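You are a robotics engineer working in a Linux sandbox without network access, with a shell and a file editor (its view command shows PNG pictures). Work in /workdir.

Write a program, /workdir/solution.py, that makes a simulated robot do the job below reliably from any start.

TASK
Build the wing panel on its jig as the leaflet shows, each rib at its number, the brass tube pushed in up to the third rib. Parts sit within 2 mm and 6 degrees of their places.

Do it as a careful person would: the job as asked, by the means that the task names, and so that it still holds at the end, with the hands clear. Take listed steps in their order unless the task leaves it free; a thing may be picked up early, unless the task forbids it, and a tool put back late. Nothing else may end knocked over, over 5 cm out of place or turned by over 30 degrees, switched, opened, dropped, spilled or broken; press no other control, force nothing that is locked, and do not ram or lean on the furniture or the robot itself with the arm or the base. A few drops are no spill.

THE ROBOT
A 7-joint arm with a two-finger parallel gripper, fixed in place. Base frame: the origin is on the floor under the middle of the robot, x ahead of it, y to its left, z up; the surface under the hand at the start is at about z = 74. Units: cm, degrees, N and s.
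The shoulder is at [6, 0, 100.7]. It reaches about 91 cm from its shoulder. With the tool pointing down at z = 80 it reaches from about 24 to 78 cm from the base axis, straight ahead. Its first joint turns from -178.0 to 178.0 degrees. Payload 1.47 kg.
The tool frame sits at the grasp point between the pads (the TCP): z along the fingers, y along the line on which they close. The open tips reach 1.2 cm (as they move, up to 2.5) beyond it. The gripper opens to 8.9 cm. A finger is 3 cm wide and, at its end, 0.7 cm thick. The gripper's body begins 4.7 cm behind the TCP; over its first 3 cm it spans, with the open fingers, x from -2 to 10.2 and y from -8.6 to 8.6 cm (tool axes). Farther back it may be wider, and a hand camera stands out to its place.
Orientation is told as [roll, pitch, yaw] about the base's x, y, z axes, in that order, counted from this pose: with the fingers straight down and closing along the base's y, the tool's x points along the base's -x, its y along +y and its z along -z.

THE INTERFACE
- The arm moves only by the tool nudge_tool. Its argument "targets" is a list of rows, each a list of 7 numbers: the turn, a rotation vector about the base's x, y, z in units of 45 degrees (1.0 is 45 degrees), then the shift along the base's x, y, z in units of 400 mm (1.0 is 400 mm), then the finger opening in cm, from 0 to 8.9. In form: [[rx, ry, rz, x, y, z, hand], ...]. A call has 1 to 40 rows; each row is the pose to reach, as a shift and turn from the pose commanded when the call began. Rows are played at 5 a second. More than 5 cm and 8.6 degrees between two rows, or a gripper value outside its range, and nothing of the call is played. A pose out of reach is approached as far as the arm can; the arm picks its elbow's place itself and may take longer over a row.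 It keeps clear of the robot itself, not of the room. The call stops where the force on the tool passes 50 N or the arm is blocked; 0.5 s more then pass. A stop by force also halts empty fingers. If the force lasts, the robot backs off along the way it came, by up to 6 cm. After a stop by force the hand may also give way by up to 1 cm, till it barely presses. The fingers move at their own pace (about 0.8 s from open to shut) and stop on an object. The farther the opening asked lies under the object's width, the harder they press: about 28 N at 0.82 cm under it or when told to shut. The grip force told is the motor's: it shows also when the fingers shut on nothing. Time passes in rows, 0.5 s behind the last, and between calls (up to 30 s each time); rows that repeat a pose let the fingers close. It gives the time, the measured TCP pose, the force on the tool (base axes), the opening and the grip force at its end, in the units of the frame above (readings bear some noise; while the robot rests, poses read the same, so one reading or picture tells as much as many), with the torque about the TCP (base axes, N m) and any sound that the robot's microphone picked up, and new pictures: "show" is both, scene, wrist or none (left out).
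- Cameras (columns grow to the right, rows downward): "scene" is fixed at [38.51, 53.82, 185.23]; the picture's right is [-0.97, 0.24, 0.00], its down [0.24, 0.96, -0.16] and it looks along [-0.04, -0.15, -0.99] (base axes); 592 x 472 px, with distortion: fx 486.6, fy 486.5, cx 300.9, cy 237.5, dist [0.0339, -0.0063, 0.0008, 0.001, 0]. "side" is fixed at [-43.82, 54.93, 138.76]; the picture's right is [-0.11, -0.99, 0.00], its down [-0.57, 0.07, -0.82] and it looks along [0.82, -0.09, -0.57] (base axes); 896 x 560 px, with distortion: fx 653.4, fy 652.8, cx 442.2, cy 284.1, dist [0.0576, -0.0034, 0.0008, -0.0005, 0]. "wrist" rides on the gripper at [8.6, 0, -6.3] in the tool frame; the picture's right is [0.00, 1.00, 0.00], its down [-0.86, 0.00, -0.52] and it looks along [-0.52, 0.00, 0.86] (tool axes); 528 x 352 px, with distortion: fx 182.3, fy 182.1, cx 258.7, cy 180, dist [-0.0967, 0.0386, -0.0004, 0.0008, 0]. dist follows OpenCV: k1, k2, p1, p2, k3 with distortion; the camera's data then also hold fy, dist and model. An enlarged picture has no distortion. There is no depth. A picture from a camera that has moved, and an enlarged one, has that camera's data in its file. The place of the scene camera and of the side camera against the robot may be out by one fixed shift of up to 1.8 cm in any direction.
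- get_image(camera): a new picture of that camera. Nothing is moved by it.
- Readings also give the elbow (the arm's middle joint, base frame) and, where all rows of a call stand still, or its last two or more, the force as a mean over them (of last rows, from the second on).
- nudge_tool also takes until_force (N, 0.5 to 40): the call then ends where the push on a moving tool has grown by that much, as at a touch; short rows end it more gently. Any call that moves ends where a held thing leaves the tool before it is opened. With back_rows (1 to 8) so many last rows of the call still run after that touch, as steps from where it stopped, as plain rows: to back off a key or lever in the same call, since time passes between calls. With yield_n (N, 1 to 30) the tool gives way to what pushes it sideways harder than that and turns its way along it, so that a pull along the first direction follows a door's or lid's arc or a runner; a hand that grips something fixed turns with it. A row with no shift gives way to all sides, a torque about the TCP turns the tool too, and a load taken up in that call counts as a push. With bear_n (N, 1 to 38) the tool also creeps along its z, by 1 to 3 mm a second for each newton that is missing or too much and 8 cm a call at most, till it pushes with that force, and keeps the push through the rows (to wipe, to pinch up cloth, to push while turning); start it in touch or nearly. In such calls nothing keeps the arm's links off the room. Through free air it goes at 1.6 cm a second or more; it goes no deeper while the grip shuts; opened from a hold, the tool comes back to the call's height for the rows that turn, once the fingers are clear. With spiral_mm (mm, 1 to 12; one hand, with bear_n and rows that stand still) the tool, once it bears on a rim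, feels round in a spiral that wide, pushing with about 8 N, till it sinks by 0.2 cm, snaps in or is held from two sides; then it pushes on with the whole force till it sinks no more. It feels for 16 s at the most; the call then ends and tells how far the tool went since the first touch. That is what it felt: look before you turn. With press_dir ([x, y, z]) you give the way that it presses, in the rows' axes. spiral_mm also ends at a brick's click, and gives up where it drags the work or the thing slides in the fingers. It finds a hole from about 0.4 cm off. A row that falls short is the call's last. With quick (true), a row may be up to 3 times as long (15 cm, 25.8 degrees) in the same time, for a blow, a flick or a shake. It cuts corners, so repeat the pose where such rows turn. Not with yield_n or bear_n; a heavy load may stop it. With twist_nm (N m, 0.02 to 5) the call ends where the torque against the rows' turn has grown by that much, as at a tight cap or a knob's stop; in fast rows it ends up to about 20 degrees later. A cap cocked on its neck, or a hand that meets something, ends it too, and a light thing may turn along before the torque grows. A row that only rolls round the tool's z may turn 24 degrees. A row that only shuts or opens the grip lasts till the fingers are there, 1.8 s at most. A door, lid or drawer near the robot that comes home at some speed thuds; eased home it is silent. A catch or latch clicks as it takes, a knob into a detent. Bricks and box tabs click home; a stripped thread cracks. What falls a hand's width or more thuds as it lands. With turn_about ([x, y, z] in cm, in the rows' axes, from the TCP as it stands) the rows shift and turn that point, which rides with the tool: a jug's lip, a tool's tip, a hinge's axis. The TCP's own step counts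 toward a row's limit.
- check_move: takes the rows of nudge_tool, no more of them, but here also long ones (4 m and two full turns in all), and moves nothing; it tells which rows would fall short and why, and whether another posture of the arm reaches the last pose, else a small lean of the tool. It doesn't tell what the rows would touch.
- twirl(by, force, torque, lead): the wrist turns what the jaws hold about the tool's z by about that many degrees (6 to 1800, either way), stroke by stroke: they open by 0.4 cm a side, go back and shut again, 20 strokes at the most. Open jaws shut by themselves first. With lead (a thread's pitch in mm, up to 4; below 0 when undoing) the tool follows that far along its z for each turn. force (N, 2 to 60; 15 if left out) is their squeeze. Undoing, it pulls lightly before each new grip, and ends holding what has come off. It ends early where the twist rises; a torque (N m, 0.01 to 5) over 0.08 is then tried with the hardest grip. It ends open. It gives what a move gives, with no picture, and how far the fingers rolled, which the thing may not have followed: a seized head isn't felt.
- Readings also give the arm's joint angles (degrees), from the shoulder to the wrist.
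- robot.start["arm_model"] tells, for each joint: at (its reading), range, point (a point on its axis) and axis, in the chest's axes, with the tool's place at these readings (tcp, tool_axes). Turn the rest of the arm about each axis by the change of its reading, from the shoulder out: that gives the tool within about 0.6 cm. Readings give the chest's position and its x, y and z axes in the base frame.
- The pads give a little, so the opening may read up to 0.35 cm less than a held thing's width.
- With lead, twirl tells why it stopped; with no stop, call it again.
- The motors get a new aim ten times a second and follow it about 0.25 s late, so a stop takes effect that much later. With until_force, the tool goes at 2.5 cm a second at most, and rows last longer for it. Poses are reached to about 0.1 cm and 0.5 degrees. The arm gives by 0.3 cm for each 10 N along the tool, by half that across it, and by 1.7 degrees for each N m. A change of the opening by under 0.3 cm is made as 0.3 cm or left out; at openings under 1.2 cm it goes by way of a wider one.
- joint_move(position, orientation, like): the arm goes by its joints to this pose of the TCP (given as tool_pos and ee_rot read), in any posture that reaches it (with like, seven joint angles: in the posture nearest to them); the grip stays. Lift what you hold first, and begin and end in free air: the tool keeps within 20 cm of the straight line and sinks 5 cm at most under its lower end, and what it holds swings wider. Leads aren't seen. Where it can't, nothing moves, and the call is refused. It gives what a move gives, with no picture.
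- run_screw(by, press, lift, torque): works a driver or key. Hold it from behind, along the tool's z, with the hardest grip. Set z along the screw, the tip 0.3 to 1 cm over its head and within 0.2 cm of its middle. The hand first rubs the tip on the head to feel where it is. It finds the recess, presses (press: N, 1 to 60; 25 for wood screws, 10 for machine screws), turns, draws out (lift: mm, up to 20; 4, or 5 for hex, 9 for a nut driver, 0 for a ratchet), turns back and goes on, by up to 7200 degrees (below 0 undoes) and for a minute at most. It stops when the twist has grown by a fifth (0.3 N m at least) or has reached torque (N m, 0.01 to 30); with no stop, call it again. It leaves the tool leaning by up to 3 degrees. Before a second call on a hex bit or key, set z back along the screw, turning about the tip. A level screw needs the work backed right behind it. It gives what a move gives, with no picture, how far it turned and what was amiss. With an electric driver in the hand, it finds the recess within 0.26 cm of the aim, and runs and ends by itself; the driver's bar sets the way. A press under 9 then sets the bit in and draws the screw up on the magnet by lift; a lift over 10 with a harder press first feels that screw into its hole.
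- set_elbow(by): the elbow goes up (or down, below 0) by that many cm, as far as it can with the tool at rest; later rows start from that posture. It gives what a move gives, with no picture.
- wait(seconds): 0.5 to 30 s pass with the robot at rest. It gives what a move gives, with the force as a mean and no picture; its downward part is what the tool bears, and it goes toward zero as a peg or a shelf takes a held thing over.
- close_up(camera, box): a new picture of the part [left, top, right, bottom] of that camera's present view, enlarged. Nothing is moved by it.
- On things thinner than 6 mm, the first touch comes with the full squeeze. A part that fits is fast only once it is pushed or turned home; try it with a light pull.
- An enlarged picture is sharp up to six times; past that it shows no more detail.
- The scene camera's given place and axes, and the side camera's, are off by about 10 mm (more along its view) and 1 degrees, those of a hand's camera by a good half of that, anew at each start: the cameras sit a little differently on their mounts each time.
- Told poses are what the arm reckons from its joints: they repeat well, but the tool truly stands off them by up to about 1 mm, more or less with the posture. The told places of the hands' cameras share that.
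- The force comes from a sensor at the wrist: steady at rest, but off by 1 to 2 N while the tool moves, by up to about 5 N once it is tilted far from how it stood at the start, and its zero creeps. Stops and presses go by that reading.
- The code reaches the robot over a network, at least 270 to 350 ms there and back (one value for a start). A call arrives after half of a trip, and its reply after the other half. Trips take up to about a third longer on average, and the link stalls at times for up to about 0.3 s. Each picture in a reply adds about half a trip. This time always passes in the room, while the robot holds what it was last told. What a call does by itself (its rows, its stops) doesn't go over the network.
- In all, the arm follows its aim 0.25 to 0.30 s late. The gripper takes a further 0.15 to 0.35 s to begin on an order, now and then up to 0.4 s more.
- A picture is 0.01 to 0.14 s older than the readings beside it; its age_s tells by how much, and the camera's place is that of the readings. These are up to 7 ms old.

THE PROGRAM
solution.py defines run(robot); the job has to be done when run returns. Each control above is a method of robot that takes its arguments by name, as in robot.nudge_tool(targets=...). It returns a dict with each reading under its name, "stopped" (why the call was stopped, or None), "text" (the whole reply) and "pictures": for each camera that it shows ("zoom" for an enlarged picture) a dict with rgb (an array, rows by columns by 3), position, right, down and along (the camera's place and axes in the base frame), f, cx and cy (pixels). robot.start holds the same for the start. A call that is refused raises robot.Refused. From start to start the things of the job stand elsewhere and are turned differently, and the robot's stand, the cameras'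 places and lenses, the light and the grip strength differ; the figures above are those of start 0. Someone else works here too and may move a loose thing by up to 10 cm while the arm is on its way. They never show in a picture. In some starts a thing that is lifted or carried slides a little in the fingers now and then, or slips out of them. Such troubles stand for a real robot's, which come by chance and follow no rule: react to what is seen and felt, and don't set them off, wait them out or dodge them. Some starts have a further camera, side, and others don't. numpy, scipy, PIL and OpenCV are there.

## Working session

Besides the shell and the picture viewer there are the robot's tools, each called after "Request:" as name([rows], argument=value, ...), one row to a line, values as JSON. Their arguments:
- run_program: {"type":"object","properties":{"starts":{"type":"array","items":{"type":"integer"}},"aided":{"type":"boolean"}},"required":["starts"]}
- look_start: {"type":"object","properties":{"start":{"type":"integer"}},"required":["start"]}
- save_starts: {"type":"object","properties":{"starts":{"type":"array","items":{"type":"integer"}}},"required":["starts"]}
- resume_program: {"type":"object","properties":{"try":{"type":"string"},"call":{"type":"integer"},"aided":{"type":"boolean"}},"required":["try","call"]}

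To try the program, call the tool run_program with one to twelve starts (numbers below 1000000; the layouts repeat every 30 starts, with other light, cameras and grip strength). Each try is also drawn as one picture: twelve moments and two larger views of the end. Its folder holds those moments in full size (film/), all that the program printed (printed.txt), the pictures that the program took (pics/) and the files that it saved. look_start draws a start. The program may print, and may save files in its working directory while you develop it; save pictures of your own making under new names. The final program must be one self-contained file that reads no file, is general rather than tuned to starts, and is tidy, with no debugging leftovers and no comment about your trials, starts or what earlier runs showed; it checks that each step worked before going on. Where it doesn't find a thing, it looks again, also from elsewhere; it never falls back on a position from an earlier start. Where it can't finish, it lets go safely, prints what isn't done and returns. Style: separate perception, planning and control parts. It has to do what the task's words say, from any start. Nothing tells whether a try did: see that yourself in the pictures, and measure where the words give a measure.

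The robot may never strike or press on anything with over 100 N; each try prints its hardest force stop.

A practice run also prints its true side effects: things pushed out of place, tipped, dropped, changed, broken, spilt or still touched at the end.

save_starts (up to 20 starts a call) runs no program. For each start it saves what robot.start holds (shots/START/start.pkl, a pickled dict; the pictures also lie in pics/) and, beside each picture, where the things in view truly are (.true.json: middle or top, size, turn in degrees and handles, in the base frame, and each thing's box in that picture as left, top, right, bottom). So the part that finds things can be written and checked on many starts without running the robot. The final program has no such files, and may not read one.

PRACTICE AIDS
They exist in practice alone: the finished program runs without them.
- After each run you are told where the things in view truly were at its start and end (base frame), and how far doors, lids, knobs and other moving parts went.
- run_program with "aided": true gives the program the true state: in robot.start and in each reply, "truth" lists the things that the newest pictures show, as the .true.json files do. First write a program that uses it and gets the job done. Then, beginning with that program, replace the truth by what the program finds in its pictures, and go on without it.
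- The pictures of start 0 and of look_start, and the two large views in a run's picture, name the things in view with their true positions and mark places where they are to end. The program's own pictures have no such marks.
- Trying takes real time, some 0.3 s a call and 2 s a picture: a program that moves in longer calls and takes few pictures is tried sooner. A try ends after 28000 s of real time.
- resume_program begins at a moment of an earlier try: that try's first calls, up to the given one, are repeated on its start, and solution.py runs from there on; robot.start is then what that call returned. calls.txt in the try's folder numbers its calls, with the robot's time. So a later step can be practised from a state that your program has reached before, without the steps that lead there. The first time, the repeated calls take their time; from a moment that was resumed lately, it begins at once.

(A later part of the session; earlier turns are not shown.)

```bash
s=s.replace("return self.is_built_in(part) or self.lies_under(part, self.unplaced(part))","return self.is_built_in(part, part.pose) or lies_under(part, part.pose, self.unplaced(part))")
s=s.replace("return self.lies_under(part, [other","return lies_under(part, part.pose, [other").replace("if self.is_built_in(part):","if self.is_built_in(part, part.pose):")
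s=s.replace('''def next_probe(''','''def lies_under(part, frame, others):
    lifted = [(part.shape, raised(frame, height)) for height in np.arange(0.3, 3, 0.15)]
    return clearance(lifted, [(other.shape, other.pose) for other in others], 0.1) < -0.04


def next_probe(''')
open(p,'w').write(s)
E
cat > src/80_job.py <<'E'
# ======================================================================================
# Handling
# ======================================================================================

# From how far a part is brought slowly to its seat.
RUN_UP = {"rib": 1.2, "mount": 2.2, "servo": 1.9, "spar": 1.3, "stringer": 1.3, "tube": 2 * RIB_PITCH + 0.9 - TUBE_STUB}
MOST_PROBES = 18


class Fitter:
    """Picks parts up and sets them down."""

    def __init__(self, pilot, parts):
        self.pilot, self.parts = pilot, parts
        self.arm, self.planner = pilot.arm, pilot.planner
        self.biases = {}            # for each kind of part, where its seat was felt, against where it was seen
        self.pushed_to = None       # the tool's pose at the end of the last push on the tube

    # ---------------------------------------------------------------- taking hold

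    def sight_closely(self, part):
        """Measures a part from right over it."""
        level = np.abs(part.pose[2, :3]) < 0.7
        spread = np.r_[np.where(level, 0.15, 0.04), (2, 2, 2) if part.kind in SMALL else (0.2, 0.2, 0.3)]
        if part.kind == "rib":
            spread[1] = 0.05
        fit = fit_part(self.pilot.near_views(part, part.pose), part, part.pose, spread, surroundings(self.parts, part))
        if fit.match < 0.35 or displacement(part, fit.pose, part.pose) > 0.7:
            part.trace, part.pose = part.pose, None
            raise Trouble("it is no longer where it was")
        part.trace = part.pose = fit.pose

    def reach_for(self, move):
        """Brings the fingers down to the part."""
        arm, part = self.arm, move.part
        self.pilot.travel(move.grasp.tool(part.pose))
        if move.action != "straighten":
            self.sight_closely(part)
        tool = move.grasp.tool(part.pose)
        arm.set_fingers(move.opening)
        arm.follow([raised(drawn_back(tool, 3.2), max(0.0, arm.aim[2, 3] - tool[2, 3] - 3.2))], 2.0, rest=0)
        arm.settle(drawn_back(tool, 3.2))
        feeling = move.grasp.shallow or move.action == "drag"
        if arm.follow([drawn_back(tool, 0.5 * feeling)], 0.35, guard=4) and feeling:
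            arm.follow([drawn_back(tool, -0.6)], 0.1, guard=3)
        if arm.tool[2, 3] > tool[2, 3] + 0.3:
            arm.follow([drawn_back(arm.aim, 3.2)], 1.0)
            part.pose = None
            raise Trouble("the fingers met something")

    def grip(self, move):
        arm, pilot, part, grasp = self.arm, self.pilot, move.part, move.grasp
        if grasp.shallow:
            arm.follow([drawn_back(arm.aim, 0.06)], 0.1)
        arm.set_fingers(max(0.0, grasp.width - 1.5))
        if abs(arm.width - grasp.width) > 0.15 + 0.2 * grasp.width:
            arm.set_fingers(move.opening)
            arm.follow([drawn_back(arm.aim, 3.2)], 1.0)
            part.pose = None
            raise Trouble("the fingers missed it")
        pilot.held, pilot.hold = part, squared(inverse(arm.tool) @ grasp.gripped(part.pose), inverse(grasp.grip))
        part.pose, self.pushed_to = None, None

    def let_go(self):
        pilot, part = self.pilot, self.pilot.held
        opening, _ = self.planner.widest_opening(part, raised(self.arm.tool, 0.3), self.arm.width, (1.0, 0.7, 0.45))
        part.trace = part.pose = nearest_twin(part, self.arm.tool @ pilot.hold)
        pilot.held = None
        self.arm.set_fingers(opening)

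    # ---------------------------------------------------------------- setting down

    def feel(self, goal, axes, run_up, beyond, guard):
        """Moves in to the goal against the third of the axes. Returns how far the tool fell short of it,
        and the push on it along the other two."""
        arm = self.arm
        if arm.width < arm.opening + 0.12:
            raise Slip("the fingers are empty")
        arm.settle(shift(*run_up * axes[:, 2]) @ goal)
        before = arm.force
        arm.follow([shift(*-beyond * axes[:, 2]) @ goal], 0.15, guard=guard)
        return (arm.tool[:3, 3] - goal[:3, 3]) @ axes[:, 2], (arm.force - before) @ axes[:, :2]

    def feel_into(self, place, axes, run_up, beyond, guard, first, span):
        """Brings the held part to the place, trying beside it where it doesn't go in. Returns
        where, across the way in, the place was found, or None."""
        felt = []
        while len(felt) < MOST_PROBES and (probe := next_probe(felt, first, span)) is not None:
            goal = shift(*axes[:, :2] @ probe) @ place @ inverse(self.pilot.hold)
            short, push = self.feel(goal, axes, run_up, beyond, guard)
            if short < 0.33:
                return probe + 0.03 * np.clip(push, -2, 2)
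            felt.append((probe, short, push))
            self.arm.follow([shift(*run_up * axes[:, 2]) @ goal], 0.6, rest=0)
        return None

    def seat(self, target):
        pilot, part = self.pilot, self.pilot.held
        axes, beyond, guard = (turn("y", -90)[:3, :3], 0.0, 3) if part.kind == "tube" else (np.eye(3), 1.0, 6)
        pilot.travel(shift(*RUN_UP[part.kind] * axes[:, 2]) @ target @ inverse(pilot.hold))
        span = (0 if is_free_to_slide(part) else 4, 4)
        bias = self.biases.get(part.kind, np.zeros(2)) * np.sign(span)
        found = self.feel_into(pilot.jig_offset() @ target, axes, RUN_UP[part.kind], beyond, guard, bias, span)
        if found is None:
            raise Trouble("it did not go in")
        self.biases[part.kind] = np.clip((bias + found) / 2, -0.1, 0.1)
        self.let_go()

    def lay(self, target):
        goal = target @ inverse(self.pilot.hold)
        self.pilot.travel(raised(goal, 1.5))
        if self.feel_into(target, np.eye(3), 1.5, 1.0, 4, np.zeros(2), (2, 0)) is None:
            self.feel(goal, np.eye(3), 1.5, 1.0, 4)
        self.let_go()

    def unload(self):
        """Lays down what is in the fingers: on a proper rest if it can, else on the open mat."""
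        pilot, part, arm = self.pilot, self.pilot.held, self.arm
        frame = arm.tool @ pilot.hold
        if part.kind == "tube" and displacement(part, frame, part.seat) < RUN_UP["tube"] + TUBE_STUB:
            arm.follow([shift(x=station(0) - 1 - carry(frame, part.shape.most)[0]) @ arm.aim], 0.5)
        self.lay(self.planner.way_out(part, frame, pilot.hold, arm.width))

    # ---------------------------------------------------------------- whole moves

    def drag(self, move):
        arm, part = self.arm, move.part
        way = shift(*(landmarks(part, move.target) - landmarks(part, part.pose))[1, :2])
        arm.follow([raised(arm.aim, -0.2)], 0.1)
        arm.follow([way @ arm.aim], 0.4, guard=12)
        arm.follow([raised(arm.aim, 1.5)], 0.5, rest=0)
        part.trace = move.target

    def carry_out(self, move):
        self.reach_for(move)
        if move.action == "drag":
            return self.drag(move)
        self.grip(move)
        if move.action == "straighten":
            self.arm.follow([raised(self.arm.aim, -0.5)], 0.1, guard=4)
            return self.let_go()
        self.arm.follow([raised(self.arm.aim, 1.2)], 0.4, rest=0)
        return self.seat(move.target) if move.action == "seat" else self.lay(move.target)

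    def push_tube(self, tube):
        """Pushes the tube's end with the shut fingers: at first nearly home, and then by what is seen to be left.
        A push up to a stop would tilt W3."""
        arm = self.arm
        left = tube.seat[0, 3] - tube.pose[0, 3]
        if self.pushed_to is None:
            goal = pinch(carry(tube.seat, (tube.shape.least[0] - FINGER_WIDTH / 2 - 0.35, 0, -0.5)), hand(180), 0).grip
        else:
            goal = shift(x=left - 0.04) @ self.pushed_to
        behind = shift(x=-left - 0.6) @ goal
        self.pilot.travel(behind)
        arm.set_fingers(0)
        if not arm.follow([behind], 0.4, guard=4):
            raise Trouble("the fingers met something")
        arm.settle(behind)
        arm.follow([goal], 0.1, guard=4)
        self.pushed_to = shift(x=arm.tool[0, 3] - goal[0, 3]) @ goal
        arm.follow([shift(x=-1) @ arm.aim], 0.5)


# ======================================================================================
# The job
# ======================================================================================

STEPS_PER_PART = 25


class Job:
    def __init__(self, robot):
        self.parts = make_parts()
        self.pilot = Pilot(robot, self.parts)
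        self.scout = Scout(robot, self.pilot, self.parts)
        self.fitter = Fitter(self.pilot, self.parts)
        self.steps, self.failures = Counter(), Counter()
        self.shaken = False         # whether something may have upset what is already seated

    def next_move(self, part):
        """The best move that the arm can make; after failures, a later one."""
        skipped = self.failures[part] % 6
        moves = filter(self.pilot.can_do, itertools.islice(self.pilot.planner.moves(part), 40))
        moves = list(itertools.islice(moves, skipped + 1))
        if not moves:
            part.trace, part.pose = part.pose, None
            raise Trouble("no way was found to take hold of it")
        return moves[skipped % len(moves)]

    def advance(self, part):
        """Takes one step toward seating the part, and looks at what came of it."""
        self.pilot.unwind()
        for lost in self.parts:
            if lost.pose is None and (lost is part or lost.trace is not None):
                self.scout.find(lost)
        if self.shaken:
            self.scout.review()
            self.shaken = False
        elif is_threaded(part):
            self.fitter.push_tube(part)
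            self.scout.inspect([part])
        else:
            move = self.next_move(part)
            self.fitter.carry_out(move)
            if move.action in ("lay", "drag"):
                self.scout.find(move.part)
            elif part.kind != "tube":
                self.scout.inspect([part])
                self.shaken = move.action == "straighten" or part is self.scout.of_kind("rib")[-1]

    def recover(self, part, trouble):
        """Empties the hand after a trouble, and forgets the poses that are now in doubt."""
        pilot, held = self.pilot, self.pilot.held
        print(f"{part.name}: {trouble}")
        self.failures[part] += not isinstance(trouble, Slip)
        if held:
            try:
                if not isinstance(trouble, Slip):
                    self.fitter.unload()
            except Slip:
                pass
            frame = pilot.arm.tool @ pilot.hold
            if pilot.held:
                held.trace = laid(held, pose(axes=frame[:3, :3]), *landmarks(held, frame)[1, :2])
            pilot.held, held.pose, self.shaken = None, None, True
        elif self.failures[part] % 3 == 0:
            for other in pilot.planner.unplaced(part):
                if other.kind in SMALL:
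                    other.trace, other.pose = other.pose, None

    def build(self):
        self.scout.sight_jig()
        self.scout.calibrate()
        self.scout.survey()
        while part := next((part for part in self.parts if not part.done), None):
            self.steps[part] += 1
            if self.steps[part] > STEPS_PER_PART:
                raise Trouble(f"the {part.name} could not be fitted")
            try:
                self.advance(part)
            except Trouble as trouble:
                self.recover(part, trouble)
            if all(part.done for part in self.parts):
                self.scout.review()

    def withdraw(self):
        if self.pilot.held:
            self.fitter.unload()
        if self.pilot.planner.shoulder is not None:
            self.pilot.stand_clear()


def run(robot):
    job = Job(robot)
    for step in (job.build, job.withdraw):
        try:
            step()
        except Trouble as trouble:
            print(f"Stopped: {trouble}.")
    undone = [part.name for part in job.parts if not part.done]
    print("Not in place: " + ", ".join(undone) if undone else "The wing panel is built.")
E
python3 - <<'E'
p='/workdir/src/50_plan.py'; s=open(p).read()
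s=s.replace('''    is_free_to_slide = part.kind in RODS and part.seat[2, 3] > SLOT_FLOOR + 1
    return is_within(part, part.seat, (0.15 if is_free_to_slide else''','''    return is_within(part, part.seat, (0.15 if is_free_to_slide(part) else''')
s=s.replace('''def is_seated(part):''','''def is_free_to_slide(part):
    """Whether the part is one of the upper rods, which have no end stops."""
    return part.kind in RODS and part.seat[2, 3] > SLOT_FLOOR + 1


def is_seated(part):''')
open(p,'w').write(s)
E
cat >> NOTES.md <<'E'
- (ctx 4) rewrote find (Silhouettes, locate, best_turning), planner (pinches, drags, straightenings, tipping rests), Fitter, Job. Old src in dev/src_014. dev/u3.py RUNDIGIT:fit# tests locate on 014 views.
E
./build.sh; sed -i 's/if not m.seating or p.kind in SMALL: print(.*$/if m.action!="seat" or p.kind in SMALL: print("  ",m.part.name,m.action,step_of(m.target).round(1) if m.action!="seat" else "",m.grasp.grip[:3,3].round(1),round(split_heading(tool)[0]),split_heading(tool)[1].round(),round(m.opening,1),round(time.time()-t,1))/; s/if m.seating: break/if m.action=="seat": break/; s/tool=m.part.pose@m.grasp.grip/tool=m.grasp.tool(m.part.pose)/' dev/plan_test.py; python3 dev/plan_test.py 0 1 2 3 9
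```

```text
start 0 [ 10. -54.  25.] [array([  17.3,  -11.7,    0.5,   -0. ,   -0. , -162. ]), array([ 49.4,  -2.9,  -0.9,  74.5, -60.4, -60.4])]
   servo mount lay [ 33.  -10.    0.6   0.    0.    0. ] [0.  1.  2.6] -72 [24.  8.  0.] 5.8 0.9
   servo mount seat  [-0.  -0.   2.5] 180 [ 0. -0.  0.] 3.3 0.2
   servo lay [ 33.  -10.    0.6  69.3  69.3  69.3] [ 0.   2.4 -0. ] -78 [-0.  0.  0.] 4.1 0.1
   servo lay [ 33.  -10.    1.7   0.    0.   90. ] [-0.   2.1  1.4] 180 [ 0. 62.  0.] 4.5 0.1
   servo seat  [-0.  -0.   2.8] -90 [0. 0. 0.] 2.5 0.1
    -0.6/1.9 0.3/1.6 0.6/1.6 1.6/1.6 0.3/1.6 0.3/1.6 0.3/1.6 0.9/1.6 0.3/1.6 -0.2/1.4 -0.6/1.8 -0.2/1.9 0.0/1.9
start 1 [  5. -54.  25.] [array([16.2, -7. ,  0.5,  0. ,  0. ,  0. ]), array([ 47.3,  -3.7,  -0.1,  -0. ,  -0. , -95. ])]
   rear stringer lay [-4.7 -5.9  1.4  0.   0.   0. ] [0. 0. 2.] 180 [0. 0. 0.] 1.4 0.2
   front stringer lay [-4.7 -9.1  1.4  0.   0.   0. ] [0. 0. 2.] 180 [0. 0. 0.] 1.8 1.0
   servo mount seat  [-0.  -0.   2.5] 180 [ 0. -0.  0.] 3.3 0.1
   servo seat  [-0.  -0.   2.8] 85 [-0. -0.  0.] 2.1 0.1
    -0.6/1.9 0.3/1.6 0.3/1.6 0.9/1.6 0.3/1.6 0.3/1.6 0.3/1.6 0.6/1.6 0.3/1.6 -0.2/1.4 -0.6/1.8 -0.2/1.9 0.0/1.9
start 2 [  5. -54.  25.] [array([  48.4,   10.6,   -1. ,   -0. ,   -0. , -127. ]), array([46.7, -2.5, -0.9, 76.5, 56.6, 56.6])]
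   servo mount lay [ 33.  -10.    0.6   0.    0.    0. ] [1.1 0.  2.9] 53 [ 20. -15.   0.] 2.6 0.1
   servo mount seat  [-0.  -0.   2.5] 180 [ 0. -0.  0.] 3.3 0.2
   servo lay [ 33.  -10.    0.6  69.3  69.3  69.3] [0.  2.4 1.6] 163 [ 0. -0.  0.] 4.5 0.2
   servo lay [ 33.  -10.    1.7   0.    0.   90. ] [-0.   2.1  1.4] 180 [ 0. 62.  0.] 4.5 0.1
   servo seat  [-0.  -0.   2.8] -90 [0. 0. 0.] 2.5 0.1
    -0.6/1.9 0.3/1.6 0.3/1.6 0.9/1.6 0.3/1.6 0.3/1.6 0.3/1.6 0.6/1.6 0.3/1.6 -0.2/1.4 -0.6/1.8 -0.2/1.9 0.0/1.9
start 3 [ 10. -49.  25.] [array([33.2, 13.7,  0.5,  0. ,  0. , 91. ]), array([ 40. , -10.3,   1.4,   0. ,   0. , -25. ])]
   servo mount seat  [-0.  -0.   2.5] -89 [-0.  0.  0.] 3.3 0.1
   servo seat  [-0.  -0.   2.8] 155 [ 0. -0.  0.] 2.5 0.1
    -0.6/1.9 0.3/1.6 0.3/1.6 0.9/1.6 0.3/1.6 0.3/1.6 0.3/1.6 0.4/1.6 0.3/1.6 -0.2/1.4 -0.6/1.8 -0.2/1.9 0.0/1.9
start 9 [ 21. -42.  25.] [array([ 45.9,   1.3,   0.1, -47.5,   3.3, 165.6]), array([ 44. ,  -8.9,   1.4,   0. ,   0. , 123. ])]
   servo mount lay [ 33.  -10.    0.6   0.    0.    0. ] [-2.1  0.   2.5] -8 [ -3. -25.   0.] 3.3 1.9
   servo mount seat  [-0.  -0.   2.5] 180 [ 0. -0.  0.] 3.3 0.2
   servo seat  [-0.  -0.   2.8] -57 [-0.  0.  0.] 2.5 0.1
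    -0.6/1.9 0.3/1.6 0.3/1.6 1.8/1.6 0.3/1.6 0.3/1.6 0.3/1.6 0.9/1.6 0.3/1.6 -0.2/1.4 -0.6/1.8 -0.2/1.9 0.0/1.9
```

```bash
cd /workdir && wc -l src/*.py && cat build.sh && cat dev/hook.py dev/aid.py dev/full.py
```

```text
    31 src/00_head.py
   212 src/10_geometry.py
   187 src/20_kit.py
   227 src/30_track.py
   327 src/35_find.py
   470 src/50_plan.py
   197 src/60_control.py
   169 src/70_scout.py
   262 src/80_job.py
  2082 total
#!/bin/bash
cd /workdir; cat src/*.py > dev/lib.py; cat dev/lib.py "$@" > solution.py

# ---------------- development harness (not part of the final program)
import pickle as _pk, os as _os, sys as _sys, time as _time
np.set_printoptions(suppress=True, linewidth=220, precision=2)
class Spy:
    def __init__(s, robot, n=0):
        s._r = robot; s.start = robot.start; s.Refused = robot.Refused; s.n = n; s.clock = 0; s.last = None; s.truth = None
    def __getattr__(s, name):
        f = getattr(s._r, name)
        def call(**kw):
            s.n += 1; r = f(**kw); s.clock = r.get('clock', s.clock)
            if 'tool_pos' in r: s.last = {k: v for k, v in r.items() if k != 'pictures'}
            if r.get('truth'): s.truth = r['truth']
            for l in r['text'].split('\n'):
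                if ('stopped' in l and 'as much as was asked' not in l) or 'sound' in l or 'heard' in l or ('reach' in l and 'every row' not in l) or 'fall short' in l: dbg('  !!', l[:200])
            return r
        return call
_log = open('debug.txt', 'w'); _spy = None; _fits = []
def dbg(*a): print(f'[{_spy.n if _spy else 0}]', *a, file=_log, flush=True)
_print = print
def print(*a, **k):
    _print(*a, **k)
    if 'file' not in k: dbg('PRINT', *a)
def _pv(v):
    if not hasattr(v, 'vid'):
        _pv.k = getattr(_pv, 'k', 0) + 1; v.vid = _pv.k
        _os.makedirs('views', exist_ok=True); cv2.imwrite(f'views/{v.vid}.png', v.image.astype(np.uint8), [cv2.IMWRITE_PNG_COMPRESSION, 1])
    d = {k: x for k, x in v.__dict__.items() if k not in ('image', 'screens')}
    d['screens'] = [(_sn(s), f) for s, f in v.screens]
    return d
_names = {}
def _sn(s):
    for k, x in globals().items():
        if x is s: return k
    return _names.get(id(s), '?')
_fit0 = fit_shape
def fit_shape(views, shape, guess, spread, bodies=(), **kw):
    f = _fit0(views, shape, guess, spread, bodies, **kw); fr = _sys._getframe(1); who = fr.f_code.co_name
    if who == '<genexpr>': who = fr.f_back.f_code.co_name
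    if who not in ('find_jig', 'name_ribs', 'best_pose', 'fit_apart', '<listcomp>', 'max'):
        _fits.append(dict(who=who, views=[_pv(v) for v in views], shape=_sn(shape), guess=guess, spread=spread, bodies=[(_sn(s), x) for s, x in bodies], pose=f.pose))
        dbg(f'  fit#{len(_fits)-1}', who, _sn(shape), 'd', step_of(inverse(guess) @ f.pose), 'm', round(f.match, 2), f.count)
    return f
_bp0 = best_pose
def best_pose(views, shape, guesses, bodies, *a):
    t = _time.process_time(); f = _bp0(views, shape, guesses, bodies, *a)
    _fits.append(dict(who='best', views=[_pv(v) for v in views], shape=_sn(shape), guess=f.pose, guesses=guesses, spread=None, bodies=[(_sn(s), x) for s, x in bodies], pose=f.pose))
    dbg(f'  fit#{len(_fits)-1} best', _sn(shape), step_of(f.pose), 'm', round(f.match, 2), f.count, 't', round(_time.process_time() - t, 1)); return f
_fb0 = foreign_blobs
def foreign_blobs(view, bodies, region):
    b = _fb0(view, bodies, region)
    _fits.append(dict(who='blobs', views=[_pv(view)], region=region, bodies=[(_sn(s), x) for s, x in bodies]))
    dbg(f'  fit#{len(_fits)-1} blobs', *[f'{x.place.round(1)} L{x.length:.1f} A{x.area:.1f} b{x.blue:.1f};' for x in b if x.area > 1.2]); return b
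_fo0 = Arm.follow
def _follow(s, poses, stride=4.0, guard=None, rest=1, **kw):
    r = _fo0(s, poses, stride, guard, rest, **kw)
    if (guard and not r) or np.abs(s.force).max() > 3: dbg('  move', 'ok' if r else 'TOUCH', 'at', s.tool[:3, 3], 'togo', poses[-1][:3, 3] - s.tool[:3, 3], 'f', s.force.round(1), 'w', s.width)
    return r
Arm.follow = _follow
_co0 = Fitter.carry_out
def _carry_out(s, m):
    t = m.part.pose @ m.grasp.grip
    dbg('MOVE', m.part.name, 'seat' if m.seating else f'to {step_of(m.target).round(1)}', 'from', step_of(m.part.pose).round(1), 'grip', m.grasp.grip[:3, 3].round(1), 'hd', round(split_heading(t)[0]), 'tilt', split_heading(t)[1].round(), 'op', round(m.opening, 1))
    return _co0(s, m)
Fitter.carry_out = _carry_out
_in0 = Job.install
def _install(s, part):
    checkpoint(s, str(s.parts.index(part))); dbg('==', part.name, 'clock', _spy.clock); _in0(s, part)
Job.install = _install
_eh0 = Job.empty_hand
def _empty(s, t):
    _eh0(s, t); checkpoint(s, f't{_spy.n}')
Job.empty_hand = _empty
_su0 = Scout.survey
def _survey(s):
    checkpoint(_job, 'cal'); _su0(s); show_state(_job)
Scout.survey = _survey
def checkpoint(job, tag):
    a = job.pilot.arm; p = job.pilot
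    _pk.dump(dict(n=_spy.n, start={k: v for k, v in _spy.start.items()} if tag == 'cal' or not _os.path.exists('cp_cal.pkl') else 'cp_cal', board=a.board, aim=a._aim, opening=a.opening, mount=p.eye.mount, last=_spy.last,
                  parts=[(x.pose, x.trace, x.done) for x in job.parts], held=job.parts.index(p.held) if p.held else None, hold=p.hold), open(f'cp_{tag}.pkl', 'wb'))
    _pk.dump(_fits, open('fits.pkl', 'wb'))
    with open('cps.txt', 'a') as f: f.write(f'{tag} {_spy.n}\n')
def make_job(robot, cp=None):
    global _spy, _job
    _spy = Spy(robot)
    if cp:
        d = _pk.load(open('/workdir/runs/' + cp + '.pkl', 'rb')); _spy.n = d['n']
        _spy.start = _pk.load(open('/workdir/runs/' + cp.split('/')[0] + '/cp_cal.pkl', 'rb'))['start'] if d['start'] == 'cp_cal' else d['start']
    job = _job = Job(_spy); p = job.pilot
    for x in job.parts: _names.setdefault(id(x.shape), x.name)
    if cp:
        p.set_board(d['board']); p.arm._aim = d['aim']; p.arm.opening = d['opening']; p.eye.mount = d['mount']
        p.arm._read(d['last']); _spy.last = d['last']
        for x, v in zip(job.parts, d['parts']): x.pose, x.trace, x.done = v
        if d['held'] is not None: p.held, p.hold = job.parts[d['held']], d['hold']
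    return job
def show_state(job):
    p = job.pilot
    dbg('board', step_of(p.arm.board), 'mount', step_of(inverse(p.eye.told_mount) @ p.eye.mount), 'shoulder', p.planner.shoulder)
    dbg('   ', *[f'{x.name}: {None if x.pose is None else step_of(x.pose).round(1)[:6 if x.kind in SMALL else 2]};' for x in job.parts])
def guarded(job, f):
    try: f()
    except Trouble as t: print('Stopped', t)
    finally: checkpoint(job, 'end')
    print('undone:', [x.name for x in job.parts if not x.done])
# logs the truth beside what the program believes; changes nothing
_TN={'rib':'panel rib','spar':'spruce spar','stringer':'carbon stringer','mount':'servo mount','servo':'aileron servo','tube':'joiner tube'}
def true_of(job, part, frame):
    c=carry(job.pilot.arm.board@frame,(part.shape.least+part.shape.most)/2); L=np.ptp(part.shape.corners,axis=0).max()
    T=[t for t in (_spy.truth or []) if t['name']==_TN[part.kind] and abs(max(t['size'])-L)<.35]
    if not T: return None,None
    t=min(T,key=lambda t:np.linalg.norm(t['centre']-c))
    return (np.array(t['centre'])-c)@(job.pilot.arm.board@frame)[:3,:3],t
def _tell(tag, part, frame):
    if frame is None: frame=part.seat; tag+=' (lost)'
    d,t=true_of(_job,part,frame)
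    if d is not None: dbg('  TRUTH',tag,part.name,d.round(2),'tilt',t['tilt'],'yaw',t['yaw'],'ft',t['foot_top_z'],'at',carry(inverse(_job.pilot.arm.board),t['centre']).round(1))
def _wrap(cls,name,after):
    f=getattr(cls,name)
    def g(s,*a):
        try: return f(s,*a)
        finally: after(s,*a)
    setattr(cls,name,g)
_wrap(Fitter,'learn_hold',lambda s:_tell('gripped',s.pilot.held,s.arm.tool@s.pilot.hold))
def _fs(s):
    if s.pilot.held.kind in RODS: s.pilot.eye.wide()
    _tell('in hand',s.pilot.held,s.arm.tool@s.pilot.hold)
_wrap(Fitter,'follow_slide',_fs)
_wrap(Fitter,'sight_closely',lambda s,p:_tell('sighted',p,p.pose))
_wrap(Scout,'inspect',lambda s,ps:[_tell('inspected '+('OK' if p.done else 'BAD'),p,p.pose) for p in ps])
TRIES_PER_PART=6
def run(robot):
    job = make_job(robot)
    guarded(job, lambda: (job.build(), job.stand_clear()))
```

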